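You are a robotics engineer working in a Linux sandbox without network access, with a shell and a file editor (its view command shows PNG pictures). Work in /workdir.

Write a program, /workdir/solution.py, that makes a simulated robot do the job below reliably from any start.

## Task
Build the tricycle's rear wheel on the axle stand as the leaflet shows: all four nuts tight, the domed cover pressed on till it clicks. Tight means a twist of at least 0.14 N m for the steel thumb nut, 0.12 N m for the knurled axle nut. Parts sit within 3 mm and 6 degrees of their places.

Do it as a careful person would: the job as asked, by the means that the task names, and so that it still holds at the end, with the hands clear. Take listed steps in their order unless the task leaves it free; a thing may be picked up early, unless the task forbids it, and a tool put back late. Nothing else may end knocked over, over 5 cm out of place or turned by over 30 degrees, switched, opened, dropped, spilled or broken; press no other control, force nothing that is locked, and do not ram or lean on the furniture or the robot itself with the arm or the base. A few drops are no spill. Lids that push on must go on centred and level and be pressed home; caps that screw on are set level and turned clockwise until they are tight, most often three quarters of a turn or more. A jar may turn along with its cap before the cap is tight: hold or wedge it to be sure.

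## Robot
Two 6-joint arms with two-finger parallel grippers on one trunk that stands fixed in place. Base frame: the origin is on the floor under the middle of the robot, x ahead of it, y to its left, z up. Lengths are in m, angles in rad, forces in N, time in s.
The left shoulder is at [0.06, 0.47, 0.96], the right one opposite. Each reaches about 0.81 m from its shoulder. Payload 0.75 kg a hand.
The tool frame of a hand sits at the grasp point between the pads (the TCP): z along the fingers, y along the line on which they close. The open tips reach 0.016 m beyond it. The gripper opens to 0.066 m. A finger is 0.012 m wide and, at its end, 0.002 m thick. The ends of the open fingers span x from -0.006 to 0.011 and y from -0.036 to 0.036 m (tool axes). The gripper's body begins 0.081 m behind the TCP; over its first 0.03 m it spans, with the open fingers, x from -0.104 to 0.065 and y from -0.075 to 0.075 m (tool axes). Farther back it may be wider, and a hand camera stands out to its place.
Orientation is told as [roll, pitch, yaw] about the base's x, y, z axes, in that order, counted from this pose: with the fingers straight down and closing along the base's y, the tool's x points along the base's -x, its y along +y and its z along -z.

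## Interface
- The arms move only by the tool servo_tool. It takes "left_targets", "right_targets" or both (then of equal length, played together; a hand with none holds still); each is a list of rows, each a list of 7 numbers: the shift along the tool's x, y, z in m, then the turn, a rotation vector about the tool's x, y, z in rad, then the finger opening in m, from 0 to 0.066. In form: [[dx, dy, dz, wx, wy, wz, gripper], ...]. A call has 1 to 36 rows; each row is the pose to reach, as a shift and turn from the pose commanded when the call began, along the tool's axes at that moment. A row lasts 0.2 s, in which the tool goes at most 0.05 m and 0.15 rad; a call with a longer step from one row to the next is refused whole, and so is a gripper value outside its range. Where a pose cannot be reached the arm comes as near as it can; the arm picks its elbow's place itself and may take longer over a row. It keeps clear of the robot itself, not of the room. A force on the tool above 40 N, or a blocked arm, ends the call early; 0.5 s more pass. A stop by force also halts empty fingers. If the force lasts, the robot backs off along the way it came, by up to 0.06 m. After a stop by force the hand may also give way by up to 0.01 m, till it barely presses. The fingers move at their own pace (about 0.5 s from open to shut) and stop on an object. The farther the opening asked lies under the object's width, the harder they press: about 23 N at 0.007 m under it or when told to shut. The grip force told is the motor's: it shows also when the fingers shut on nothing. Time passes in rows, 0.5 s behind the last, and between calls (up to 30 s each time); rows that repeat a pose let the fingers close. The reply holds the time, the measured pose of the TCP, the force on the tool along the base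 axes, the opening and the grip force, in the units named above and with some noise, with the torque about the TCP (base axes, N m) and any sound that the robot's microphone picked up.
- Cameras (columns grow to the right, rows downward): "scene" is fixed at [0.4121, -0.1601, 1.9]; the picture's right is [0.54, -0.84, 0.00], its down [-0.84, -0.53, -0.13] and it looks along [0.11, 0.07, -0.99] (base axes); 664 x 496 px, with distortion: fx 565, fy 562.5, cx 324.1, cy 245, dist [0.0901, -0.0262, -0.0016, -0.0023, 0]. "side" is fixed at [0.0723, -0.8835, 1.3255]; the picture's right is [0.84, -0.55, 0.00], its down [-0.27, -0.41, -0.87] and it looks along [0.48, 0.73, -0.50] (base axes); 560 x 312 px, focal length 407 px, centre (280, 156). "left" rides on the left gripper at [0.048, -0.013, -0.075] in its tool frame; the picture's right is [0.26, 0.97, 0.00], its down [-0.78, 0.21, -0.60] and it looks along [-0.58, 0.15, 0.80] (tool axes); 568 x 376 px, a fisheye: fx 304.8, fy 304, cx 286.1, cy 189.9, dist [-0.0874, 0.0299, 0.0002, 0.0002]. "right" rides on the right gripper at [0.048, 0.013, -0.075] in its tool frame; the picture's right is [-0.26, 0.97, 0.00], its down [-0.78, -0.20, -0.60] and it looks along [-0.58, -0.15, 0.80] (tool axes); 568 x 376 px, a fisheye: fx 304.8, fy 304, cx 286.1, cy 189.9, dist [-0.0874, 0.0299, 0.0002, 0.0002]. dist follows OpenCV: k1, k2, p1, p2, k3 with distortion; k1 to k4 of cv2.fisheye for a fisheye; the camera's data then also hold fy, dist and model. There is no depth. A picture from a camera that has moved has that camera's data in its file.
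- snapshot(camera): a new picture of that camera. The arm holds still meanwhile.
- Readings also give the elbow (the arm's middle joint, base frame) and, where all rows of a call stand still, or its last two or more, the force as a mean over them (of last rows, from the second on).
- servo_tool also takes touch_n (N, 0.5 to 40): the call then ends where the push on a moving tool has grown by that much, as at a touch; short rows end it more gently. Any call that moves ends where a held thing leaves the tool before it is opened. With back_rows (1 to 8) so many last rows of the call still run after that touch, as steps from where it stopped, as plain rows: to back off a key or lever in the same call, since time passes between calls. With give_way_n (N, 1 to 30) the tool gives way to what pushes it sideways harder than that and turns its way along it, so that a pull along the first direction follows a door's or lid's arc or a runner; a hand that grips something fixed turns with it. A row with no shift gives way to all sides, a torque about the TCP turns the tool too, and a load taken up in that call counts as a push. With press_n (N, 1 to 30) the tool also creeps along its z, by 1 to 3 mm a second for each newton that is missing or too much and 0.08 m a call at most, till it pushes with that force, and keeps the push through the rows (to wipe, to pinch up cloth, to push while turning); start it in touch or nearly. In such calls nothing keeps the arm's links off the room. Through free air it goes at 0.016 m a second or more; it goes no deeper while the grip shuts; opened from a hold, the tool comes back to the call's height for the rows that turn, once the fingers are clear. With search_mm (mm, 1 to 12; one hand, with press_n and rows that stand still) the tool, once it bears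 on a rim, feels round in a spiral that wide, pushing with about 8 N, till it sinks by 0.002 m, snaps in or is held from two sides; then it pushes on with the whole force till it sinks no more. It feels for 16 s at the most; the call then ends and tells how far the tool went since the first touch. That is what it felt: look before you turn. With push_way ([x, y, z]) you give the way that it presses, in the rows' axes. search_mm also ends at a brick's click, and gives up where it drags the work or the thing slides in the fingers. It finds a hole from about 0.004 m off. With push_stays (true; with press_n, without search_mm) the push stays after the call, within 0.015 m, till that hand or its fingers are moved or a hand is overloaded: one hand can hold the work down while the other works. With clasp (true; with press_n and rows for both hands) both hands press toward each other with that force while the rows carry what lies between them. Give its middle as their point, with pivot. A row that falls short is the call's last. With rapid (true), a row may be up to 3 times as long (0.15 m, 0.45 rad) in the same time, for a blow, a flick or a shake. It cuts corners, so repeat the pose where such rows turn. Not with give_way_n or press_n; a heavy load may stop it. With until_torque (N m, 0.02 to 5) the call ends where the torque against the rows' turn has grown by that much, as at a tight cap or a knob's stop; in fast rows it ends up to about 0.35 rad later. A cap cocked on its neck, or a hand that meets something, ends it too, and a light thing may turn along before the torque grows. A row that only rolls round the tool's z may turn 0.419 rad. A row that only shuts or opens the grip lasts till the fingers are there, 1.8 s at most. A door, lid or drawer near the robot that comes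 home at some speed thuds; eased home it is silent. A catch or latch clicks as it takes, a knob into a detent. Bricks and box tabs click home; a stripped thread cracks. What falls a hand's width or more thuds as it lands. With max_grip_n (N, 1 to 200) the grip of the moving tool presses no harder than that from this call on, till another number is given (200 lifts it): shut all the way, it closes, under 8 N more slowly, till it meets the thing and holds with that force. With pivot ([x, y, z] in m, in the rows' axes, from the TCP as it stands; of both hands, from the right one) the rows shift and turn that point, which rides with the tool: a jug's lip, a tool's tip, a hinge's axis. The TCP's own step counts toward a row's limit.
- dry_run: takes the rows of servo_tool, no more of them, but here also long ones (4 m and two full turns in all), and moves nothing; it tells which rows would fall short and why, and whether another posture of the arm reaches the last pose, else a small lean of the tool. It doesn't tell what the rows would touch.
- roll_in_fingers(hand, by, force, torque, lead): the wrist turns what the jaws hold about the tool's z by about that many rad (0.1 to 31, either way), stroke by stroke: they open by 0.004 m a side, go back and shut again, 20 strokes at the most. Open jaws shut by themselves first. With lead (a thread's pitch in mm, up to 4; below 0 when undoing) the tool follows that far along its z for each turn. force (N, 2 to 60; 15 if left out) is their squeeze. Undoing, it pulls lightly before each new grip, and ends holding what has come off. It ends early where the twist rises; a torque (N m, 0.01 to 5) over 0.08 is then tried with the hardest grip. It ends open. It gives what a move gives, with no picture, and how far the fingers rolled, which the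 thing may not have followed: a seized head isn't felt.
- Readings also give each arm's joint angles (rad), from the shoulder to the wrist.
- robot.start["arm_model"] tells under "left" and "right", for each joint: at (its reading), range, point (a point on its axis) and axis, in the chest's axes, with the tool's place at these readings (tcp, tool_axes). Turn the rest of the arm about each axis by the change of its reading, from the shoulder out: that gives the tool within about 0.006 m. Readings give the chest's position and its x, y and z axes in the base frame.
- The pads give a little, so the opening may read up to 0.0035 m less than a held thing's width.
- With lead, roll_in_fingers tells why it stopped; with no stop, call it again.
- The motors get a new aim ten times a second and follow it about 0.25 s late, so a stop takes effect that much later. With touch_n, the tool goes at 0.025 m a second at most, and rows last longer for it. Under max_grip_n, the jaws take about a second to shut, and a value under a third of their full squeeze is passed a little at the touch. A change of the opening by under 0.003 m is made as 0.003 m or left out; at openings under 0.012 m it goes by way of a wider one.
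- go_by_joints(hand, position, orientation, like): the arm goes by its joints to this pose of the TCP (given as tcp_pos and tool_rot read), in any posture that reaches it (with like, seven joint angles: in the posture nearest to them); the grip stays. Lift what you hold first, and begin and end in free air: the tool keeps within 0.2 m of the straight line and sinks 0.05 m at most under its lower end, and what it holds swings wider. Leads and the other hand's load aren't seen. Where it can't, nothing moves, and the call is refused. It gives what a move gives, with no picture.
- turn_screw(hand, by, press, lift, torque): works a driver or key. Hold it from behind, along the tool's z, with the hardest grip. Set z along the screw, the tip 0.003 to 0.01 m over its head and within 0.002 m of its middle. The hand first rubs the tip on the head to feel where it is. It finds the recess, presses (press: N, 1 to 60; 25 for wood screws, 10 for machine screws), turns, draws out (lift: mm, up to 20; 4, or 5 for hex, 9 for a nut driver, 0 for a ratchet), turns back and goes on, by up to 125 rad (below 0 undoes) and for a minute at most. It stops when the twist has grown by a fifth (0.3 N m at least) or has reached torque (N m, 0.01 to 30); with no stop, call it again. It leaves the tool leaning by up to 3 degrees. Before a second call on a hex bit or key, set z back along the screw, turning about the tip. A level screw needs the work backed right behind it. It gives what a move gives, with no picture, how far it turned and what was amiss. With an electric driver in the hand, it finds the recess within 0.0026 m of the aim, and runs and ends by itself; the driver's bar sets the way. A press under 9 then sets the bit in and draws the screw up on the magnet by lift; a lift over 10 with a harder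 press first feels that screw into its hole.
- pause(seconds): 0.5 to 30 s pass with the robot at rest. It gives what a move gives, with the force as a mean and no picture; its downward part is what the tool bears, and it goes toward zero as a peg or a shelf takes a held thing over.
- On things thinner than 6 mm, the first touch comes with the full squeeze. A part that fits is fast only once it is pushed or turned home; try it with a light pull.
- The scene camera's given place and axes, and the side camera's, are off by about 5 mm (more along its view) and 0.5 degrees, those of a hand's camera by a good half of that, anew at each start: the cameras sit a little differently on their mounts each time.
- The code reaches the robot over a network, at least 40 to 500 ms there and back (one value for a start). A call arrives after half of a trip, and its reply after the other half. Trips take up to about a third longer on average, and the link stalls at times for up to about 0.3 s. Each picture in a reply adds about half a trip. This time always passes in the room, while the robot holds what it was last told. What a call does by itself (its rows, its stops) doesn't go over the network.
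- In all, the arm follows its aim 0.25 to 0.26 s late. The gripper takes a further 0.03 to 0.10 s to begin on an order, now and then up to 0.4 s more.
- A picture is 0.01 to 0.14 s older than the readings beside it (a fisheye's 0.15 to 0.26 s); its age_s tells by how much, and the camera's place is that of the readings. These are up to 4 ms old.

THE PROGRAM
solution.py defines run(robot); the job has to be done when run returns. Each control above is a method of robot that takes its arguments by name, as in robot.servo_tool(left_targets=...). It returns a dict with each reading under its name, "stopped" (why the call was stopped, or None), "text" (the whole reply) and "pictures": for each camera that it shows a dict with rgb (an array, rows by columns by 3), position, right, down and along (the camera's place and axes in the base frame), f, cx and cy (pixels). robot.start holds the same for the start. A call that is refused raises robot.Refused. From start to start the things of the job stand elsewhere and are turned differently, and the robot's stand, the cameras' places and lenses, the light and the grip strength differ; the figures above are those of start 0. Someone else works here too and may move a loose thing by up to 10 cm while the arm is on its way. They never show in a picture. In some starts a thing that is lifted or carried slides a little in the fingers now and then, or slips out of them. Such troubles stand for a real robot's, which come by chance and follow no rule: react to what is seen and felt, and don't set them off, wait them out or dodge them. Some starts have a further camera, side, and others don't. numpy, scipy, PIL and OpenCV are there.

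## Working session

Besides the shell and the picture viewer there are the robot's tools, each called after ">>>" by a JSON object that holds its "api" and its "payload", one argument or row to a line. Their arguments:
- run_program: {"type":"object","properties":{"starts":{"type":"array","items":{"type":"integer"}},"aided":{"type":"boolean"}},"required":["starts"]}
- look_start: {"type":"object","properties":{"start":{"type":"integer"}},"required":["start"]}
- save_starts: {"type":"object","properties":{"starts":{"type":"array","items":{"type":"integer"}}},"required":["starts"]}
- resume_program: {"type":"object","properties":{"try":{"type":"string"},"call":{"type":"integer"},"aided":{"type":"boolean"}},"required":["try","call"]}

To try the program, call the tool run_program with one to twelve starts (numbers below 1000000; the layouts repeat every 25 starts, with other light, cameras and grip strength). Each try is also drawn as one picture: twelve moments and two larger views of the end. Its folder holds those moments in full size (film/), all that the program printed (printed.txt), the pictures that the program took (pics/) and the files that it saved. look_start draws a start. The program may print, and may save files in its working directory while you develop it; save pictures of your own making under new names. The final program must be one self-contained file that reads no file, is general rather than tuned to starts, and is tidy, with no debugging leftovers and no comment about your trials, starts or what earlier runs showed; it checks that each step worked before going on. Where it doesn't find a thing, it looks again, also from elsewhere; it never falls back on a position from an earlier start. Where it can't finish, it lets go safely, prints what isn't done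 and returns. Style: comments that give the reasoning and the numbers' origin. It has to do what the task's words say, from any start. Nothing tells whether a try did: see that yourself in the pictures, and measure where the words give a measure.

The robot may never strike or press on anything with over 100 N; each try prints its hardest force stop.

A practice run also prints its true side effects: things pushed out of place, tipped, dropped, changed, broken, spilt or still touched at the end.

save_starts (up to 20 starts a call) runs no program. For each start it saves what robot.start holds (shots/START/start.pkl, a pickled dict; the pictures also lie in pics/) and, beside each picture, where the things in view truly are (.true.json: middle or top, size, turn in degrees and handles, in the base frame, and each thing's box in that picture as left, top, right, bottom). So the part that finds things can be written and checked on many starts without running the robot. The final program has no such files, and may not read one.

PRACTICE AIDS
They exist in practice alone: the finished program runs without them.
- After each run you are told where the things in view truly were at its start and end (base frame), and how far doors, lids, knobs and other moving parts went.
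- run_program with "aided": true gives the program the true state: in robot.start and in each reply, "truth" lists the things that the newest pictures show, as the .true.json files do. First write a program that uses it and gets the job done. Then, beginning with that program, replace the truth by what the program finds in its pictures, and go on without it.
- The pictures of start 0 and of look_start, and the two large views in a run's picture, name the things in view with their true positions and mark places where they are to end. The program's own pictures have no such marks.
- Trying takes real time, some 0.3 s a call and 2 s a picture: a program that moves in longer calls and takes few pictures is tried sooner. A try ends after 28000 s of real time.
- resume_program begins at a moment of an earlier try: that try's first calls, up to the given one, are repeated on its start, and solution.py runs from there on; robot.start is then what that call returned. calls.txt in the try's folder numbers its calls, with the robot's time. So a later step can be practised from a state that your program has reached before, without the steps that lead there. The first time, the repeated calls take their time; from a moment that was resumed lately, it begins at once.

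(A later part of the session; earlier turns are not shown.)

```bash
cd /workdir; cat src/h_job.py
```

```text
# ------------------------------------------------------------ building the wheel

ORDER = ("collar", "studded disc", "tyre", "drilled disc", "thumb nut", "thumb nut", "thumb nut",
         "bush", "washer", "axle nut", "cover")     # as on the leaflet
# Height of each part's underside over the board, in mm, from the stack of the parts' sizes: where it
# meets what it goes on, where it is far enough on to slide down by itself, where it then sits, where it ends.
MEETS, GUIDED, SITS, HOME = (dict(zip(dict.fromkeys(ORDER), heights)) for heights in np.array([
    (92.8, 83.8, 24.3, 24.3), (92.8, 83.8, 36.3, 36.3), (48.5, 44.5, 39.4, 39.4), (67.7, 58.7, 50.3, 50.3),
    (64, 61.2, 58.3, 53.3), (92.8, 83.8, 58.3, 58.3), (92.8, 83.8, 76.3, 76.3), (92.8, 91, 89.3, 81.8),
    (95, 86.4, 83.4, 82.3)]).T * MM)
NUTS = {"thumb nut": (0.8 * MM, 0.14), "axle nut": (1.25 * MM, 0.12)}     # pitch (M5, M8), twist asked
SEATED = 2.2 * MM       # the task allows 3 mm; a picture gives a height to about 0.7 mm
# Studs are told by their angle from the side of the wheel that is nearest to the right shoulder.
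IN_REACH = 66 * DEG     # a nut can be set on a stud this far round
QUICK = 0.3             # rad a row, in the open fingers' swing back round a nut
WORK_ANGLE = 8 * DEG    # here the hand can swing round a thumb nut without meeting the axle


class Job(Handler):
    """Builds the wheel. A seat is a part's pose in the wheel's frame, so it follows stand and wheel."""

    def __init__(self, robot):
        super().__init__(robot)
        self.thumb_nuts = []    # the seats of those that are tight

    def start(self):
        for arm in self.arms:
            known = arm.calibrate_mount(self.robot.start["pictures"][arm.side])
            self.rest(arm)
            if not known and not arm.calibrate_mount(self.picture(arm.side)):
                print(f"The {arm.side} fingers don't show clearly; going by the camera's given place.")
        cameras = ["scene"] * 2 + ["side"] * ("side" in self.robot.start["pictures"])
        if not any(map(self.find_board, cameras)):
            raise Trouble("the board with the axle stand is nowhere to be seen")
        self.survey()
        self.make_room()

    def make_room(self):
        """Small parts that lie close behind the stand are moved while a hand can still get at them."""
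        for kind in [body.kind for body in self.loose if body.kind in SMALL and self.screened(body.middle)]:
            try:
                part = self.locate(kind)
                _, arm, held = max(self.first_grasps(part, False), key=lambda way: way[0], default=(0, None, None))
                if arm:
                    self.pick(arm, part, held)
            except Trouble as trouble:
                print(f"Left for later: {trouble}.")
                self.recover()
            self.empty_hands()

    # Seats.

    def on_wheel(self, seat, height):
        """Where a part is that is lined up with its seat, with its underside at that height."""
        return Body(seat.kind, np.r_[seat.p[:2], height], seat.R).borne_by(self.wheel.p, self.wheel.R)

    def angle_of(self, seat):
        return wrap(azimuth_of(self.wheel.R @ seat.p) - azimuth_of(self.right.shoulder - self.axle))

    def free_studs(self):
        seats = [Body("thumb nut", np.r_[stud * MM, 0]) for stud in STUDS]
        return [seat for seat in seats if all(norm((seat.p - nut.p)[:2]) > 0.01 for nut in self.thumb_nuts)]

    def seats(self, kind):
        """All the ways in which a part may sit."""
        places = [np.zeros(3)]
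        if kind == "thumb nut":
            places = [seat.p for seat in self.free_studs() if abs(self.angle_of(seat)) < IN_REACH + 10 * DEG]
        return [Body(kind, place + UP * SITS[kind], turn(UP * spin))
                for place in places for spin in (SPINS[::12] if kind == "drilled disc" else SPINS)]

    # Putting a part on.

    def hand_at(self, seat, height):
        part = self.on_wheel(seat, height)
        return hand_for(self.right.held, part.p, part.R)

    def height(self):
        """Of the held part's underside over the board."""
        return self.held(self.right)[0].p[2] - self.axle[2]

    def check_stand(self):
        """Chance lays under 0.2 of an outline on edges. After three setbacks the fixed camera is believed."""
        if self.stand.seen > 60 and self.stand.match < 0.22 and self.setbacks < 3:
            raise Mishap("the stand is not where it was")

    def off_seat(self, seat):
        return norm((self.held(self.right)[0].p - self.on_wheel(seat, 0).p)[:2])

    def line_up(self, seat):
        """Bring the held part to just over its seat, correcting by eye on the way down."""
        arm, meets = self.right, MEETS[seat.kind]
        if self.height() < meets + 3 * MM and self.off_seat(seat) < 0.01:
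            arm.rise(meets + 6 * MM - self.height(), rest=2)
        else:
            self.cross_to(arm, *self.hand_at(seat, CROSSING))
        for gap in np.array([7, 3, 3, 3]) * MM:
            self.check_hold(arm)
            self.check_stand()
            p, R = self.hand_at(seat, meets + gap)
            tolerance = np.array([0.6, 0.6, 1.8]) * MM
            if gap < 5 * MM and norm((arm.pose()[0] - p) / tolerance) < 1.6:
                break
            arm.settle(p, R, tolerance, 5, 0.008)

    def wiggle(self, seat, radius):
        """Stir the held part round its seat under a light push (4 N), so that it finds its way on."""
        arm, height, path = self.right, self.height() - 6 * MM, []
        for share in np.arange(1, 17) / 16:
            shift = radius * np.sin(np.pi * share) * heading(4 * np.pi * share)
            spin = radius / STUD_CIRCLE * np.sin(2 * np.pi * share) * (seat.kind == "drilled disc")
            part = self.on_wheel(seat, height)
            path.append(arm.solve(*hand_for(arm.held, part.p + shift, turn(UP * spin) @ part.R)))
        arm.follow(path, rest=2, free=False)

    def slide_on(self, seat):
        """Lower the held part in steps so short that the soft arm presses 7 N at most if it catches."""
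        arm, sits, radii = self.right, SITS[seat.kind], [2.5 * MM, 1.5 * MM]
        while self.height() > sits + 1.5 * MM:
            goal = max(self.height() - 10 * MM, sits - 3 * MM)
            arm.move(*self.hand_at(seat, goal), 0.004, rest=2, free=False)
            if self.height() > max(goal + 4 * MM, sits + 1.5 * MM):
                if not radii:
                    break
                self.wiggle(seat, radii.pop())

    def put_on(self, seat):
        """Put the held part on its seat and let go of it."""
        arm, kind = self.right, seat.kind
        for _ in range(3):
            self.line_up(seat)
            arm.sounds = ""
            self.slide_on(seat)
            self.check_hold(arm)
            self.check_stand()
            if self.height() < GUIDED[kind] and self.off_seat(seat) < 0.3 * RADIUS[kind]:
                break
        else:
            arm.rise(MEETS[kind] + 0.01 - self.height())
            self.set_down(arm)
            raise Mishap(f"the {kind} would not go on")
        if kind in NUTS:    # a short twist starts the thread
            place = self.on_wheel(seat, self.height() - 1 * MM).p
            self.glide(arm.held, place, bearing(arm.pose()[1]) - 15 * DEG, free=False)
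        if kind == "cover":
            self.press((8, 12, 16))
        self.let_go(arm, kind)

    # Nuts and cover.

    def turned_to(self, seat, angle, height):
        """Reckon with the wheel turned so that a stud is at that angle; gives the seat's place then."""
        if seat.kind == "thumb nut":
            self.wheel.R = turn(UP * (angle - self.angle_of(seat))) @ self.wheel.R
        return self.on_wheel(seat, height).p

    def hand_on(self, held, place, azimuth):
        """The hand's pose on an upright part at that place, facing that way."""
        return hand_for(held, place, turn(UP * (azimuth - bearing(held.R.T))))

    def sweep(self, held, place, most):
        """The widest clockwise swing that the hand has round a nut: its merit, first and last azimuth."""
        azimuths = azimuth_of(place - self.right.shoulder) + np.linspace(most, -most, 19)
        eases = np.array([self.ease(self.right, *self.hand_on(held, place, azimuth), GRIPS[held.kind][0] + SPARE,
                                    rise=0.01) for azimuth in azimuths])
        best = (0,) + (bearing(self.right.pose()[1]),) * 2
        for free, run in itertools.groupby(range(19), key=lambda i: eases[i] > 0.03):
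            run = list(run)
            first, last = azimuths[run[0]], azimuths[run[-1]]
            best = max(best, (free * (first - last + 0.5 * eases[run].mean()), first, last), key=lambda way: way[0])
        return best

    def glide(self, held, place, azimuth, **options):
        """Swing the hand about a nut's axis, while the nut goes round the axle to `place`."""
        arm, middle = self.right, pinched(held)
        (p0, R0), (p1, R1) = arm.pose(), self.hand_on(held, place, azimuth)
        swung = wrap(bearing(R1) - bearing(R0))
        lean = rotvec(turn(-UP * swung) @ R1 @ R0.T)
        start, end = p0 + R0 @ middle - self.axle, p1 + R1 @ middle - self.axle
        round_axle = wrap(azimuth_of(end) - azimuth_of(start)) * (held.kind == "thumb nut")
        end, path, step = turn(-UP * round_axle) @ end, [], QUICK if options.get("rapid") else 0.125
        for s in eased(int(max(abs(swung), abs(round_axle), norm(lean)) / step) + 1):
            R = turn(UP * swung * s) @ turn(lean * s) @ R0
            path.append(arm.solve(self.axle + turn(UP * round_axle * s) @ (start + (end - start) * s) - R @ middle, R))
        return arm.follow(path, **options)

    def come_round(self, held, seat, height, azimuth):
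        """Bring the open fingers down round a nut that is on its seat."""
        arm = self.right
        arm.opening = GRIPS[seat.kind][0] + SPARE
        self.cross_to(arm, *self.hand_on(held, self.on_wheel(seat, height + 25 * MM).p, azimuth))
        self.look(arm, *([] if seat in self.thumb_nuts else [self.on_wheel(seat, height)]))
        self.check_stand()
        for over, step in ((16 * MM, 0.012), (0, 0.006)):
            arm.settle(*self.hand_on(held, self.on_wheel(seat, height + over).p, azimuth), 1.5 * MM, 3, step)

    def turn_wheel(self, seat, height, by):
        """Turn the wheel by a thumb nut, hand and wheel as one."""
        arm, start = self.right, self.on_wheel(seat, height).p
        end, outward = self.axle + turn(UP * by) @ (start - self.axle), azimuth_of(start - arm.shoulder)

        def ease(held, azimuth):
            return min(self.ease(arm, *self.hand_on(held, start, azimuth), GRIPS[seat.kind][0] + SPARE),
                       arm.slack(*self.hand_on(held, end, azimuth + by)) / 0.3)

        held, azimuth = max(itertools.product([grasp(seat.kind, 0, slant) for slant in SLANTS],
                                              outward - by / 2 + np.arange(-30, 31, 10) * DEG),
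                            key=lambda way: ease(*way))
        self.come_round(held, seat, height, azimuth)
        self.close_on(arm, seat.kind)
        self.glide(held, end, azimuth + by - 3 * DEG, free=False)     # any twist left over tightens
        self.let_go_of_nut(held, seat)
        self.look(arm)

    def bring_free_stud(self):
        for _ in range(4):
            free = min(map(self.angle_of, self.free_studs()), key=abs)
            if abs(free) < IN_REACH:
                return
            seat = min(self.thumb_nuts, key=lambda seat: abs(self.angle_of(seat)))
            angle = self.angle_of(seat)
            goal = np.clip(angle - free + np.sign(free) * 50 * DEG, -72 * DEG, 72 * DEG)
            self.turn_wheel(seat, HOME["thumb nut"], goal - angle)
        raise Trouble("the wheel does not turn to a free stud")

    def follow_nut(self, held, seat, height):
        """The hand tells where a gripped nut has got to, and with it the wheel; gives the nut's place."""
        p, R = self.right.pose()
        return self.turned_to(seat, self.angle_of(held.borne_by(p, R).within(self.wheel.p, self.wheel.R)), height)

    def let_go_of_nut(self, held, seat):
        self.follow_nut(held, seat, 0)
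        self.let_go(self.right, seat.kind)

    def screw(self, seat, height):
        """Run a nut down stroke by stroke and tighten it."""
        arm, kind = self.right, seat.kind
        (pitch, twist), home, width = NUTS[kind], HOME[kind], GRIPS[kind][0]
        if kind == "thumb nut" and abs(self.angle_of(seat) - WORK_ANGLE) > 15 * DEG:
            self.turn_wheel(seat, height, WORK_ANGLE - self.angle_of(seat))
        place = self.on_wheel(seat, home).p
        _, first, last, held = max(((*self.sweep(held, place, 45 * DEG), held)
                                    for held in (grasp(kind, 0, slant) for slant in SLANTS)), key=lambda way: way[0])
        if first - last < 20 * DEG:
            raise Trouble(f"there is no room to turn the {kind}")
        self.come_round(held, seat, height, first)
        # A free nut takes under 0.07 N m. Once it bears, two strokes go well beyond the twist asked, or
        # until the fingers slip; more follow until one shows that twist.
        advance, firm = pitch * (first - last) / (2 * np.pi), 0
        for count in range(int(1.4 * (height - home + 1 * MM) / advance) + 18):
            height = max(height - advance, home)
            place = self.turned_to(seat, WORK_ANGLE, height)
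            limit = (0.07, 0.2, 0.2, twist, twist, twist, twist)[firm % 7]
            # Slowly: in a quick stroke the wrist lags, and the hand drags the loose stand along.
            bears = not self.glide(held, place - UP * 0.7 * MM, last, free=False, opening=0, until_torque=limit)
            self.check_grip(arm, kind)
            if bears and firm == 14:
                print(f"The {kind} is as tight as the fingers get it, but they slip before that twist shows.")
            if bears and (limit == twist or firm == 14):
                return self.let_go_of_nut(held, seat)
            firm += firm % 7 > 0 or bears
            if firm:    # a nut that bears drags the wheel round; fingers that open less bring it back
                arm.push(0)
            else:
                place = self.follow_nut(held, seat, height)
            self.glide(held, place, first, opening=width + (SPARE / 2 if firm else SPARE), rapid=True)
            if norm((arm.pose()[0] - self.hand_on(held, place, first)[0])[:2]) > 12 * MM:
                raise Mishap(f"the fingers caught on something beside the {kind}")
            if count % 5 == 4 and not firm:
                nut = self.gauge(self.look(arm, self.on_wheel(seat, height)), seat)
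                height = np.clip((height + nut.p[2] - self.axle[2]) / 2, home, SITS[kind]) if nut else height
            arm.settle(*self.hand_on(held, self.on_wheel(seat, height).p, first), 2.5 * MM, 4, 0.006)
        arm.rise(HOVER)
        raise Mishap(f"the {kind} does not get tight")

    def press(self, forces):
        """Push straight down, harder and harder, until the cover clicks."""
        for force in forces:
            if not self.clicked():
                self.right.push(-UP * force)

    def clicked(self):
        return "snap" in self.right.sounds or "click" in self.right.sounds

    def press_dome(self, seat):
        """Where the fingers slid on the cover's wall, their shut tips press on its top."""
        arm, top = self.right, self.on_wheel(seat, SITS["cover"] + HEIGHT["cover"]).p
        outward = azimuth_of(top - arm.shoulder)
        ways = [leaning(outward, slant) for slant in SLANTS]
        R = max(ways, key=lambda R: min(arm.slack(top + UP * 0.03 - R @ PINCH, R), 0.15) - 0.1 * R[2, 2])
        tip = TIP_CORNERS[(TIP_CORNERS @ R[2]).argmin()]
        arm.opening = 0
        self.cross_to(arm, top + UP * 25 * MM - R @ tip, R)
        arm.settle(top + UP * 3 * MM - R @ tip, R, 1.5 * MM, 3, 0.008)
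        arm.move(top - UP * 3 * MM - R @ tip, R, 0.003, free=False)
        self.press((10, 15, 20, 25, 30))
        self.let_go(arm, "cover")

    # Checking.

    def gauge(self, view, seat):
        """The part as the view shows it, anywhere on its way down to its seat; None if it isn't there."""
        others = self.things()
        heights = np.arange(HOME[seat.kind], MEETS[seat.kind] + 2 * MM, 0.7 * MM)
        parts = [self.on_wheel(seat, height) for height in heights]
        # Its play and the view's error add up to about 2 mm.
        parts.sort(key=lambda part: -shifted_to_edges(view, view.edges(), part, 2.1 * MM, 0.7 * MM, others))
        for part in parts[:4]:
            if part.kind == "studded disc":     # it may have spun on its way down
                spun_to_edges(view, part, others, np.arange(-60, 60, 1.5) * DEG)
            fit([view], [expect(part, (0.7 * MM, 0.7 * MM, 1.5 * MM), 0.03)], (3, 2, 1.5), others)
        part = max(parts[:4], key=evidence)
        part.views = [view]
        return part if part.seen > 15 and part.match > 0.4 and part.all_round > 0.25 else None

    def seated(self, part):
        return part.p[2] - self.axle[2] < SITS[part.kind] + SEATED and part.tilt < 5 * DEG

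    def inspect(self, seat):
        """See where a part is that was let go on its seat. Bad news is checked from two more places."""
        expected, parts = self.on_wheel(seat, SITS[seat.kind]), []
        for attempt in range(3):
            view = (self.look_at(self.right, expected.middle, 0.12 + RADIUS[seat.kind], 2 * attempt - 2) if attempt
                    else self.look(self.right, expected))
            parts += filter(None, [view and self.gauge(view, seat)])
            part = max(parts, key=lambda part: part.all_round + 0.2 * part.views[0].placed, default=None)
            if part and self.seated(part):
                break
        if part and part.kind == "studded disc":
            self.wheel.R = turn(UP * azimuth_of(part.R[:, 0]))
        return part

    def enter(self, seat):
        """Count a part as built. From now on it is a landmark; the tyre, with its play, only hides."""
        kind, place = seat.kind, np.r_[seat.p[:2], HOME[seat.kind]]
        names = ("tubes",) if kind == "tyre" else ("tubes", "rings", "walls")
        self.stand.shape = self.stand.shape.joined(seat.shape, place, True, names)
        self.wheel.shape = self.wheel.shape.joined(seat.shape, place, False, names)
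        self.built.append(kind)
        self.setbacks, self.failed = 0, []
        self.thumb_nuts += [seat] * (kind == "thumb nut")
        alike = sorted((body for body in self.loose if body.kind == kind), key=lambda body: -body.merit)
        self.loose = [body for body in self.loose if body not in alike[ORDER.count(kind) - self.built.count(kind):]]

    def recover(self):
        """After a mishap: note what has fallen from the fingers, get them clear, and see where the stand is."""
        self.setbacks += 1
        for arm in self.arms:
            with contextlib.suppress(Mishap):
                arm.push(0)
            if arm.held and arm.width < GRIPS[arm.held.kind][0] - 6 * MM:
                place, kind, arm.held = self.held(arm)[0].middle, arm.held.kind, None
                self.loose.append(Body(kind, np.r_[place[:2], self.floor(place)]))
            with contextlib.suppress(Mishap):
                if not arm.held:
                    arm.grip(arm.width + SPARE)
                if arm.pose()[0][2] < self.board.p[2] + CROSSING + 0.02:
                    arm.rise(HOVER)
        if any(norm((arm.pose()[0] - self.axle)[:2]) < 0.15 for arm in self.arms):
            with contextlib.suppress(Mishap):
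                self.find_stand()

    def mount(self, kind):
        """One part, from finding it to seeing it home; after a mishap, from wherever it then is."""
        seat, fast, tight = None, False, False
        for _ in range(12):
            try:
                holding = self.right.held or self.left.held
                if holding or seat is None:
                    if kind == "thumb nut" and not holding:
                        self.bring_free_stud()
                    seat = self.take(kind, self.seats(kind))
                    self.put_on(seat)
                clicked = kind == "cover" and self.clicked()
                part = self.inspect(seat)
                height = part.p[2] - self.axle[2] if part else HOME[kind]
                if not (part or fast or clicked):
                    seat = None
                elif not (fast or clicked or self.seated(part)):
                    arm, held = self.choose_grasp(part, self.seats(kind))
                    self.pick(arm, part, held)
                elif kind in NUTS and not (tight and height < HOME[kind] + SEATED):
                    fast = True     # on its thread: from now on it must not be pulled at
                    self.screw(seat, np.clip(height, HOME[kind], SITS[kind]))
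                    tight = True
                elif kind == "cover" and not clicked:
                    self.press_dome(seat)
                else:
                    return self.enter(seat)
            except Mishap as mishap:
                print(f"Trying again: {mishap}.")
                self.recover()
        raise Trouble(f"the {kind} could not be fitted")

    def empty_hands(self):
        for arm, _ in itertools.product(self.arms, range(3)):
            try:
                if arm.held:
                    self.set_down(arm)
            except Mishap:
                self.recover()

    def finish(self):
        """Leave nothing in the hands, and take them out of the way."""
        self.empty_hands()
        for arm in self.arms:
            self.rest(arm)


def run(robot):
    job = Job(robot)
    try:
        job.start()
        for kind in ORDER:
            job.mount(kind)
        print("The wheel is built: four nuts tight, the cover clicked home.")
    except (Trouble, robot.Refused) as trouble:
        print(f"Stopped: {trouble}. Not done: {', '.join(ORDER[len(job.built):])}.")
    try:
        job.finish()
    except (Trouble, robot.Refused) as trouble:
        print(f"The hands could not be cleared: {trouble}.")
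```

```bash
cd /workdir; cat src/d_arm.py; cat src/e_find.py
```

```text
# ---------------------------------------------------------------------- the arms

class Trouble(Exception):
    """The job can't go on, and why."""


class Mishap(Trouble):
    """A step went wrong, but may be tried again."""


ACROSS = np.array([0.0, 1.0, 0.0])
WIDE_OPEN = 66 * MM
# Joint angles here: waist, upper arm from the upright, elbow bend, forearm roll, wrist pitch, hand
# roll. The bounds keep off the stops, the straight elbow and the straight wrist, where it would flip.
LOWEST = np.array([-2.0, -1.0, 0.28, -2.6, 0.3, -2.8])
HIGHEST = np.array([2.0, 1.36, 2.7, 2.6, 2.1, 2.8])
RESERVE = np.array([0, 0.06, 0.12, 0, 0.15, 0])     # what they leave for a part that is otherwise out of reach
BASE_FRONT, BASE_TOP = 0.195, 0.83      # of the robot's own base, as far as dry runs let a hand come
# Each joint is a spring between its aim and its angle, with dry friction. The figures are fitted to
# the readings of free moves and pushes; "lever" is that of the hand's weight about the joint, in m.
STIFFNESS = np.array([72, 265, 227, 10.4, 37, 10.4])            # N m per rad
FRICTION = np.array([5.8, 2, 2, 1.6, 2, 4]) * 1e-3              # rad that a moving joint trails its aim
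FRICTION_PER_LEVER = np.array([0, 23, 21, 26, 9, 0]) * 1e-3     # and more under load
SAG_PER_LEVER = np.array([0, 43, 36, 69, 23, 0]) * 1e-3
SCATTER = np.array([1, 3, 3, 2.5, 2.5, 3]) * 1e-3               # of where a joint comes to rest
JITTER = 0.8 * MM                                               # and of the place that the motors aim for
# What sets the true hand apart from the read one, with its usual size: the joints' zeros, the shift
# and turn of the arm's foot against the bench, and the shift and turn of the camera on the hand.
ERROR_SIZES = np.array([0.015] * 3 + [0.04] * 3 + [0.010] * 3 + [0.010] * 3 + [0.0025] * 3 + [0.004] * 3)


class Arm:
    """One arm: its kinematics, what its pictures have told of its errors, and its moves."""

    def __init__(self, robot, side):
        self.robot, self.side = robot, side
        model = robot.start["arm_model"][side]
        point = np.array(model["point"])
        self.shoulder = point[1] + robot.start["chest position"]
        self.links = [norm(point[3] - point[1]), norm(point[5] - point[3]), norm(model["tcp"] - point[5])]
        self.errors, self.error_cov = np.zeros(18), np.diag(ERROR_SIZES ** 2)
        self.sounds = ""
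        self.read(robot.start)
        self.opening, self.friction = WIDE_OPEN, FRICTION.copy()
        # Rows count from the commanded pose, which no reading tells; `aim` is the estimate of it.
        # The doubt is that of its shift and turn, and of each joint's friction.
        self.doubt = np.diag(np.r_[np.zeros(6), 0.3 * (FRICTION + 0.3 * FRICTION_PER_LEVER)] ** 2)
        self.guess_aim()
        self.mounts = []                        # the camera in the tool frame, as the readings give it
        self.cast = None                        # the camera's tint
        self.held = None                        # the part in the fingers, in the tool frame

    # Kinematics as read.

    def chain(self, q):
        """TCP, tool axes and the 6 x 6 Jacobian at the joint angles q."""
        p, R, points, axes = self.shoulder, np.eye(3), [], []
        upper, fore, hand = self.links
        for angle, axis, length in zip(q, (UP, ACROSS, ACROSS, UP, ACROSS, UP), (0, upper, fore, 0, hand, 0)):
            points.append(p)
            axes.append(R @ axis)
            R = R @ turn(axis * angle)
            p = p + R[:, 2] * length
        axes = np.array(axes)
        return p, R, np.vstack([cross(axes, p - np.array(points)).T, axes.T])

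    def angles(self, p, R):
        upper, fore, hand = self.links
        wrist = p - R[:, 2] * hand - self.shoulder
        bend = np.arccos(np.clip((wrist @ wrist - upper ** 2 - fore ** 2) / (2 * upper * fore), -1, 1))
        waist = azimuth_of(wrist)
        lift = (np.arctan2(norm(wrist[:2]), wrist[2])
                - np.arctan2(fore * np.sin(bend), upper + fore * np.cos(bend)))
        W = (turn(UP * waist) @ turn(ACROSS * (lift + bend))).T @ R
        return np.array([waist, lift, bend, np.arctan2(W[1, 2], W[0, 2]), np.arccos(np.clip(W[2, 2], -1, 1)),
                         np.arctan2(W[2, 1], -W[2, 0])])

    def read(self, reply):
        R = Rotation.from_euler("xyz", reply[self.side + "_tool_rot"]).as_matrix() @ FINGERS_DOWN
        self.q = self.angles(np.array(reply[self.side + "_tcp_pos"]), R)
        self.width = reply[self.side + "_gripper_width"]
        self.sounds += reply.get("heard") or ""

    # Kinematics as calibrated.

    def pose(self, q=None):
        """Where the hand truly is, in the bench's frame."""
        p, R, _ = self.chain((self.q if q is None else q) + self.errors[:6])
        foot = turn(self.errors[9:12])
        return self.shoulder + self.errors[6:9] + foot @ (p - self.shoulder), foot @ R

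    def solve(self, p, R):
        foot = turn(self.errors[9:12])
        return self.angles(self.shoulder + (p - self.shoulder - self.errors[6:9]) @ foot,
                           foot.T @ R) - self.errors[:6]

    def slack(self, p, R, stretch=False):
        """How far (rad) the joint nearest to its bound is inside it; below 0 the pose is out of reach."""
        q = self.solve(p, R)
        return (np.minimum(q - LOWEST, HIGHEST - q) + stretch * RESERVE).min()

    def base_gap(self, p, R):
        """From the hand at this pose to the robot's base, which the arm avoids by its own readings."""
        if p[0] > BASE_FRONT + 0.2 or p[2] > BASE_TOP + 0.1:
            return np.inf
        p, R, _ = self.chain(self.solve(p, R))
        X = p + hand_points(WIDE_OPEN) @ R.T
        return np.maximum(X[:, 0] - BASE_FRONT, X[:, 2] - BASE_TOP).min()

    def mount(self):
        p, R = (np.mean(values, 0) for values in zip(*self.mounts))
        return p, Rotation.from_matrix(R).as_matrix()

    def camera(self, q):
        """The camera's true pose, and how it changes (shift, turn) with each of the errors."""
        p, R = self.pose(q)
        offset, axes = self.mount()
        eye = p + R @ (offset + self.errors[12:15])
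        joints = self.chain(q + self.errors[:6])[2]
        J = np.zeros((6, 18))
        J[:, :6] = np.vstack([joints[:3] - skew(eye - p) @ joints[3:], joints[3:]])
        J[:, 6:12] = np.block([[np.eye(3), -skew(eye - self.shoulder)], [np.zeros((3, 3)), np.eye(3)]])
        J[:, 12:] = np.kron(np.eye(2), R)
        return eye, R @ turn(self.errors[15:]) @ axes, J

    def hand_in(self, view):
        """The hand's pose when the view was taken, from the camera's."""
        offset, axes = self.mount()
        R = view.R @ (turn(self.errors[15:]) @ axes).T
        return view.p - R @ (offset + self.errors[12:15]), R

    def calibrate_mount(self, picture):
        """The fingers show where the camera sits on the hand."""
        view = self.view_of(picture)
        view.hidden = View(picture).hidden
        offset, axes = self.mount()
        view.p, view.R = offset, axes
        fingers = [Body(f"finger {s}", ACROSS * s * self.width / 2) for s in (1, -1)]
        edges = [visible_edges(view, finger) for finger in fingers]
        points = np.vstack([finger.p + edge[0] for finger, edge in zip(fingers, edges)])
        shifts = np.mgrid[-8:8.1:0.8, -7:7.1:0.8, -9:9.1:1.5].reshape(3, -1).T * MM
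        score = edge_agreement(view, edge_map(view, 1.5), view.project(points - shifts[:, None]),
                               np.vstack([edge[2] for edge in edges]))
        expect(view, ERROR_SIZES[12], ERROR_SIZES[15])
        view.p = offset + shifts[score.argmax()]
        fit([view], fingers, (5, 4, 3, 2, 1.5))
        if view.match < 0.7:
            return False
        self.errors[12:] = np.r_[view.p - offset, rotvec(view.R @ axes.T)]
        self.error_cov[12:, 12:] = view.cov + np.diag([0.3 * MM] * 3 + [0.001] * 3) ** 2
        return True

    def view_of(self, picture):
        """The picture as a View at the calibrated pose, with the fingers masked out."""
        view = View(picture, 1.0 if self.cast is None else self.cast)
        p, R, _ = self.chain(self.q)
        self.mounts.append(((view.p - p) @ R, R.T @ view.R))
        offset, axes = self.mount()
        R = view.R @ axes.T
        view.q = self.q = self.angles(view.p - R @ offset, R)     # the picture has the newest reading
        # The joints creep and flex a little between pictures, so old pictures slowly lose weight.
        self.error_cov[6:12, 6:12] += np.diag([0.3 * MM] * 3 + [0.0004] * 3) ** 2
        self.expect_view(view)
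        p, R = self.pose()
        mask = np.zeros(view.hidden.shape, np.uint8)
        share = np.linspace(0, 1, 5)[:, None, None, None]     # straight edges bend in a fisheye
        for side in (1, -1):
            for piece in FINGER:
                corners = (piece + ACROSS * self.width / 2) * (1, side, 1)
                points = (corners[:, None] * share + corners * (1 - share)).reshape(-1, 3)
                cv2.fillConvexPoly(mask, cv2.convexHull(view.project(p + points @ R.T).astype(np.int32)), 1)
        view.hidden |= cv2.dilate(mask, np.ones((7, 7))) > 0
        return view

    def expect_view(self, view):
        """Set a view to the camera's calibrated pose, free to move by as much as that is in doubt."""
        view.p, view.R, J = self.camera(view.q)
        view.cov = J @ self.error_cov @ J.T + np.diag([0.15 * MM] * 3 + [0.0006] * 3) ** 2
        view.prior, view.placed = (view.p.copy(), view.R.copy(), np.linalg.inv(view.cov)), False
        return view.prior

    def snapshot(self):
        picture = self.robot.snapshot(camera=self.side)["pictures"][self.side]
        if self.cast is None:       # the first picture is a wide one, with the table in it
            self.cast = colour_cast(picture)
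        return self.view_of(picture)

    def learn(self, view, prior):
        """Kalman step: take the view's fitted pose into the errors."""
        p, R, information = prior
        gain = self.error_cov @ self.camera(view.q)[2].T @ information
        self.errors += gain @ np.r_[view.p - p, rotvec(view.R @ R.T)]
        self.error_cov -= gain @ (np.linalg.inv(information) - view.cov) @ gain.T

    # The commanded pose.

    def lead(self, q, way):
        """How far the aim is ahead of joints that slide up (way 1) or down (-1) in angle, or hang free (0)."""
        lever = -self.chain(q)[2][2]
        return way * np.maximum(self.friction + FRICTION_PER_LEVER * np.abs(lever), 5e-4) - SAG_PER_LEVER * lever

    def aim_change(self):
        """How the joints' aims change with a shift of the commanded pose and a turn about the shoulder."""
        p, _, J = self.chain(self.aim)
        return np.linalg.solve(J, np.block([[np.eye(3), -skew(p - self.shoulder)], [np.zeros((3, 3)), np.eye(3)]]))

    def guess_aim(self):
        """Start afresh: the aim lies somewhere within each joint's friction."""
        self.aim = self.q + self.lead(self.q, 0)
        band = np.linalg.solve(self.aim_change(), np.diag(self.lead(self.q, 1) - self.lead(self.q, 0)))
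        self.doubt[:6], self.doubt[:, :6] = 0, 0
        self.doubt[:6, :6] = band @ band.T

    def track_aim(self, miss, way, far):
        """Kalman step after a free move `far` long: where the joints came to rest tells of aim and friction."""
        self.doubt += np.diag([0.15 * MM + 0.02 * far] * 3 + [2e-4 + 0.02 * far] * 3 + [1e-4] * 6) ** 2
        H = np.c_[self.aim_change(), -np.diag(way)]
        noise = np.diag(SCATTER / np.maximum(np.abs(way), 0.05)) ** 2   # a joint that stood still tells nothing
        noise += JITTER ** 2 * H[:, :3] @ H[:, :3].T
        gain = self.doubt @ H.T @ np.linalg.inv(H @ self.doubt @ H.T + noise)
        change = gain @ np.clip(miss, -0.04, 0.04)
        self.aim = self.aim + H[:, :6] @ change[:6]
        self.friction = np.clip(self.friction + change[6:], FRICTION - 0.005, FRICTION + 0.005)
        self.doubt -= gain @ H @ self.doubt

    # Moves.

    def rows_between(self, start, end, pace):
        """Joint aims from `start` to `end`, in steps a tenth under the 0.05 m and 0.15 rad that a row may go."""
        for n in itertools.count(1):
            rows = np.linspace(start, end, n + 1)
            poses = [self.chain(row) for row in rows]
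            if all(norm(p1 - p0) < 0.044 * pace and norm(rotvec(R0.T @ R1)) < 0.138 * pace
                   for (p0, R0, _), (p1, R1, _) in zip(poses, poses[1:])):
                return list(rows[1:])

    def send(self, aims, **options):
        """Play these joint aims as rows. False if `until_torque` ended it."""
        rows = [row for start, end in zip([self.aim] + aims, aims)
                for row in self.rows_between(start, end, 3 if options.get("rapid") else 1)]
        while rows:
            part, rows = rows[:36], rows[36:]
            p0, R0, _ = self.chain(self.aim)
            targets = [[*((p - p0) @ R0).tolist(), *rotvec(R0.T @ R).tolist(), float(self.opening)]
                       for p, R, _ in map(self.chain, part)]
            try:
                reply = self.robot.servo_tool(**{self.side + "_targets": targets}, **options)
            except self.robot.Refused as refusal:
                raise Mishap(f"a move was refused ({refusal})")
            self.read(reply)
            stop = reply["stopped"] or ("out of reach" in reply["text"] and "the arm fell short of its aim")
            if stop:
                self.guess_aim()    # a stop sets the commanded pose anew
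                if "torque grew" in stop:
                    return False
                raise Mishap(stop)
            self.aim = part[-1]
        return True

    def follow(self, path, rest=1, free=True, opening=None, **options):
        """Take the joints along `path`, leading each by its friction.

        `rest`: rows to stand still at the end. `free`: nothing is touched. With an `opening`, the
        fingers go there before the arm moves.
        """
        start, last, way, aims = self.pose()[0], self.q, np.zeros(6), []
        if opening is not None:
            self.opening, aims = opening, [self.aim]
        for q in path:
            # A joint with no way to go is aimed at the middle of its friction, where jitter moves it least.
            way += np.minimum(np.abs(q - last) / 0.003, 1) * (np.sign(q - last) - way)
            aims.append(q + self.lead(q, way))
            last = q
        if not self.send(aims + aims[-1:] * rest, **options):
            return False
        if free and rest:
            self.track_aim(self.q - last, way, norm(self.pose()[0] - start))
        return True

    def push(self, force):
        """Lean on what the hand touches with this force (N); with none, take all strain off it."""
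        torques = self.chain(self.q)[2][:3].T @ (force * np.ones(3))
        aim = self.q + self.lead(self.q, np.clip(torques / 0.1, -1, 1)) + torques / STIFFNESS
        self.send([self.aim + (aim - self.aim) * share for share in (0.35, 0.7, 1, 1)])

    def line(self, p, R, step=0.03, start=None):
        """Joint angles along the straight way to a pose, eased at both ends."""
        p0, R0 = start or self.pose()
        w = rotvec(R @ R0.T)
        n = int(max(norm(p - p0) / step, norm(w) / 0.1)) + 1
        return [self.solve(p0 + (p - p0) * s, turn(w * s) @ R0) for s in eased(n)]

    def move(self, p, R, step=0.03, **options):
        return self.follow(self.line(p, R, step), **options)

    def arc(self, start, end, step=0.04):
        """A long way: straight in the joints, which never takes the wrist through its flip."""
        (p0, R0), (p1, R1) = self.pose(start), self.pose(end)
        n = int(max(norm(p1 - p0) / step, norm(rotvec(R1 @ R0.T)) / 0.11, np.abs(end - start).max() / 0.2)) + 1
        return [start + (end - start) * s for s in eased(n)]

    def settle(self, p, R, tolerance, tries, step):
        """Go to a pose and correct until the TCP is within `tolerance` (m; one, or one per axis)."""
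        for tried in range(tries):
            if norm((self.pose()[0] - p) / tolerance) < 1 + 0.15 * tried:
                break
            self.move(p, R, step, rest=2)

    def rise(self, height, rest=0):
        p, R = self.pose()
        self.move(p + UP * height, R, 0.012, rest=rest)

    def grip(self, opening):
        self.opening = float(np.clip(opening, 0, WIDE_OPEN))
        self.send([self.aim])


def eased(n):
    """Shares of a way in about n steps; longer ways get short first and last steps against sway."""
    steps = np.ones(n) if n < 3 else np.r_[0.4, np.ones(n - 1), 0.4, 0.2]
    return np.cumsum(steps) / steps.sum()


# ------------------------------------------------------ finding things in pictures

BIG = ("studded disc", "tyre", "drilled disc")
SMALL = ("collar", "thumb nut", "bush", "washer", "axle nut", "cover")
COUNT = {"thumb nut": 3}    # one of each other part
EITHER_WAY_UP = ("collar", "washer", "axle nut", "tyre")


def top_view(view, image, origin, half, pitch):
    """`image` laid on the level plane through the body `origin`: values, places, where it is seen."""
    x, y = np.meshgrid(*(np.arange(-h, h, pitch) for h in half), indexing="ij")
    places = origin.p + np.dstack([x, y, 0 * x]) @ origin.R.T
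    uv = view.project(places)
    seen = view.shows(uv, 1) & ((places - view.p) @ view.R[:, 2] > 0.02)
    return view.sample(uv, image), places, seen


def peaks(score, apart, least, most):
    """Indices of the highest local maxima."""
    rows, columns = np.nonzero((score >= cv2.dilate(score, np.ones((apart, apart)))) & (score > least))
    order = np.argsort(-score[rows, columns])[:most]
    return rows[order], columns[order]


def has_colour(kind, rgb):
    """From 0 to 1, how much each pixel has that thing's colour. Ratios stand any light."""
    r, g, b = np.moveaxis(rgb + 1, -1, 0)
    if kind == "board":
        value = np.minimum(((r - b) / (r + b) - 0.1) / 0.08, (1.5 - r / g) / 0.1) * (r > 0.7 * np.median(r))
    elif kind == "tyre":
        value = (0.85 * np.median(r) - np.maximum(r, g)) / (0.2 * np.median(r))
    else:
        value = (r / g - 1.4) / 0.2
    return np.clip(value, 0, 1).astype(np.float32)


def colour_places(view, kind, origin, half, yaw=0.0):
    """The likeliest places of a large thing: its colour within its outline and not around it."""
    pitch = 5 * MM
    colour, places, seen = top_view(view, has_colour(kind, view.smooth), origin, half, pitch)
    x, y = np.mgrid[-90:91, -90:91] * pitch
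    if kind == "board":
        x, y = np.abs(x * np.cos(yaw) + y * np.sin(yaw)), np.abs(y * np.cos(yaw) - x * np.sin(yaw))
        inside, outside = (x < 0.16) & (y < 0.39), (x < 0.2) & (y < 0.43)
    else:
        radius, r = RADIUS[kind], np.hypot(x, y)[66:-66, 66:-66]
        inside, outside = (r < radius) & (r > (0.066 if kind == "tyre" else 0)), r < radius + 0.03
    kernel = inside / inside.sum() - (outside & ~inside) / (outside & ~inside).sum()
    score = cv2.filter2D((colour - 0.5) * seen, -1, kernel.astype(np.float32), borderType=cv2.BORDER_CONSTANT)
    best = peaks(score, 11, 0.12, 4)
    return list(zip(score[best], places[best]))


def align_by_wood(view, board, things):
    """Bring a view that is off by degrees to where it shows wood just where the bare board is."""
    pitch, half = 4 * MM, np.array([0.2, 0.44])
    x, y = np.meshgrid(*(np.arange(-h, h, pitch) for h in half))
    bare = ((np.abs(x) < 0.16) & (np.abs(y) < 0.39)).ravel()
    X = board.p + np.c_[x.ravel(), y.ravel(), 0 * x.ravel()] @ board.R.T
    for body in things:
        bare &= ~body.shape.blocks((X - body.p) @ body.R, (view.p - body.p) @ body.R)
    plan = cv2.GaussianBlur(bare.reshape(x.shape).astype(np.float32), (0, 0), 1)
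    uv = np.mgrid[4:view.width:9, 4:view.height:9].reshape(2, -1).T.astype(float)
    uv = uv[view.shows(uv)]
    wood, rays = has_colour("board", view.sample(uv)) - 0.5, view.rays(uv)
    mean, cov, random = np.zeros(6), 2 * view.cov, np.random.default_rng(0)
    for _ in range(12):     # draw poses, keep the best tenth, and draw again about those
        moves = random.multivariate_normal(mean, cov, 300)
        sight = rays @ Rotation.from_rotvec(-moves[:, 3:]).as_matrix() @ board.R
        eye = ((view.p + moves[:, :3] - board.p) @ board.R)[:, None]
        hits = eye[..., :2] + sight[..., :2] * eye[..., 2:] / np.maximum(-sight[..., 2:], 1e-3)
        score = view.sample((hits + half) / pitch, plan) @ wood - 0.1 * (moves @ view.prior[2] * moves).sum(1)
        best = moves[np.argsort(-score)[:30]]
        mean, cov = best.mean(0), 1.3 * np.cov(best.T) + 0.1 * cov
    view.p, view.R = view.p + mean[:3], turn(mean[3:]) @ view.R


def blobs(view, origin, half):
    """Places that differ in colour from what lies around them, over about a small part's width."""
    rgb, places, seen = top_view(view, view.smooth, origin, half, 2 * MM)
    sight = view.p - places
    distance = np.linalg.norm(sight, axis=2)
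    seen &= (distance < 0.48) & (sight[..., 2] > 0.35 * distance)
    if not seen.any():
        return []
    rgb = np.clip(rgb, 0, 255).astype(np.uint8)
    nearest = distance_transform_edt(~seen, return_distances=False, return_indices=True)
    rgb = rgb[tuple(nearest)]       # what isn't seen counts as its nearest neighbour that is
    ground = cv2.medianBlur(rgb, 41).astype(np.float32)     # a median keeps the board's edge
    odd = np.minimum(np.linalg.norm(rgb - ground, axis=2) / (ground.mean(2) + 30) / 0.45, 1) * seen
    score = np.zeros(seen.shape, np.float32)
    for width in (4, 7):    # a blob falls off in all directions, a stripe or an edge only in one
        smooth = cv2.GaussianBlur(odd.astype(np.float32), (0, 0), width)
        xx, yy, xy = (cv2.Sobel(smooth, cv2.CV_32F, *order, scale=width ** 2 / 4) for order in ((2, 0), (0, 2), (1, 1)))
        score = np.maximum(score, (-(xx + yy) / 2 - np.hypot((xx - yy) / 2, xy)) * seen)
    best = peaks(score, 11, 0.11, 20)
    return list(zip(score[best], places[best]))


def shifted_to_edges(view, field, body, radius, pitch, others=()):
    """Slide a guess over the level plane to where the picture's edges agree best; gives its merit."""
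    pixel = norm(body.p - view.p) / view.focal[0]
    local, uv, normal, _ = visible_edges(view, body, others, max(3, RADIUS.get(body.kind, 0.1) / pixel / 8))
    if len(uv) < 12:
        return -np.inf
    steps = np.arange(-radius, radius + 1e-9, pitch)
    shifts = np.array([(x, y, 0) for x in steps for y in steps])
    if body.kind in SMALL:      # a small part moves in the picture without changing its form
        uv = uv + (view.project(body.middle + shifts) - view.project(body.middle))[:, None]
    else:
        uv = view.project(body.p + local @ body.R.T + shifts[:, None])
    score = edge_agreement(view, field, uv, normal)
    body.p = body.p + shifts[score.argmax()]
    return score.max() * np.sqrt(len(normal))


def spun_to_edges(view, disc, others, spins):
    """Turn a disc by that one of `spins` which lays its three studs or holes on the picture's edges."""
    start, scores = disc.R, []
    for spin in spins:
        disc.R = start @ turn(UP * spin)
        local, uv, normal, _ = visible_edges(view, disc, others, 2)
        near = np.abs(np.hypot(local[:, 0], local[:, 1]) - STUD_CIRCLE) < 11 * MM
        agreement = edge_agreement(view, view.edges(), uv[near], normal[near]) if near.any() else 0
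        scores.append((agreement - 0.05) * near.sum() * (1 - 0.1 * abs(spin) / spins[-1]))
    if max(scores) > 4:
        start = start @ turn(UP * spins[np.argmax(scores)])
    disc.R = start


def evidence(view, handicap=0.0):
    """After a fit: outline that lies on edges speaks for a pose, beyond the share that does so by chance."""
    return (view.match - 0.25 - handicap) * view.seen


def colour_fits(view, body):
    """Tells apart what has nearly the same outline: the black collar from the brass nut, and so on."""
    angle = np.arange(24) * np.pi / 12
    ring = np.c_[np.cos(angle), np.sin(angle), 0 * angle]

    def colours(X):
        uv = view.project(X)
        return view.sample(uv[view.shows(uv)]) + 1

    # The upper face shows a part's own colour; the sides of bright metal mirror the wood.
    face = body.middle + body.axis * np.sign(body.axis[2]) * HEIGHT[body.kind] / 2 * (abs(body.axis[2]) > 0.5)
    r = RADIUS[body.kind] * (0.88 if body.kind == "tyre" else 0.7)
    own, around = colours(face + r * ring @ body.R.T), colours(body.middle + 2.4 * r * ring)
    if len(own) < 4 or len(around) < 4:
        return False
    red, green, blue = np.median(own, 0)
    light, yellow = green / np.median(around), (green - blue) / (green + blue)
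    if body.kind.endswith("disc"):
        return red > 1.4 * green
    if body.kind in ("collar", "tyre"):
        return light < 0.9 and yellow < 0.22
    if body.kind == "axle nut":
        return red < 1.9 * green and (yellow > 0.09 or green > 235)     # glare bleaches the brass
    if body.kind in ("washer", "cover"):
        middle = colours(face + np.vstack([ring * r * MM for r in (2, 5, 8)]) @ body.R.T)
        if len(middle) and (middle.std(0).max() > 0.1 * middle.mean()) != (body.kind == "washer"):
            return False    # the one has a hole, the other is plain
    return yellow < 0.27 and (light > 0.62 or body.kind in ("thumb nut", "washer"))
```

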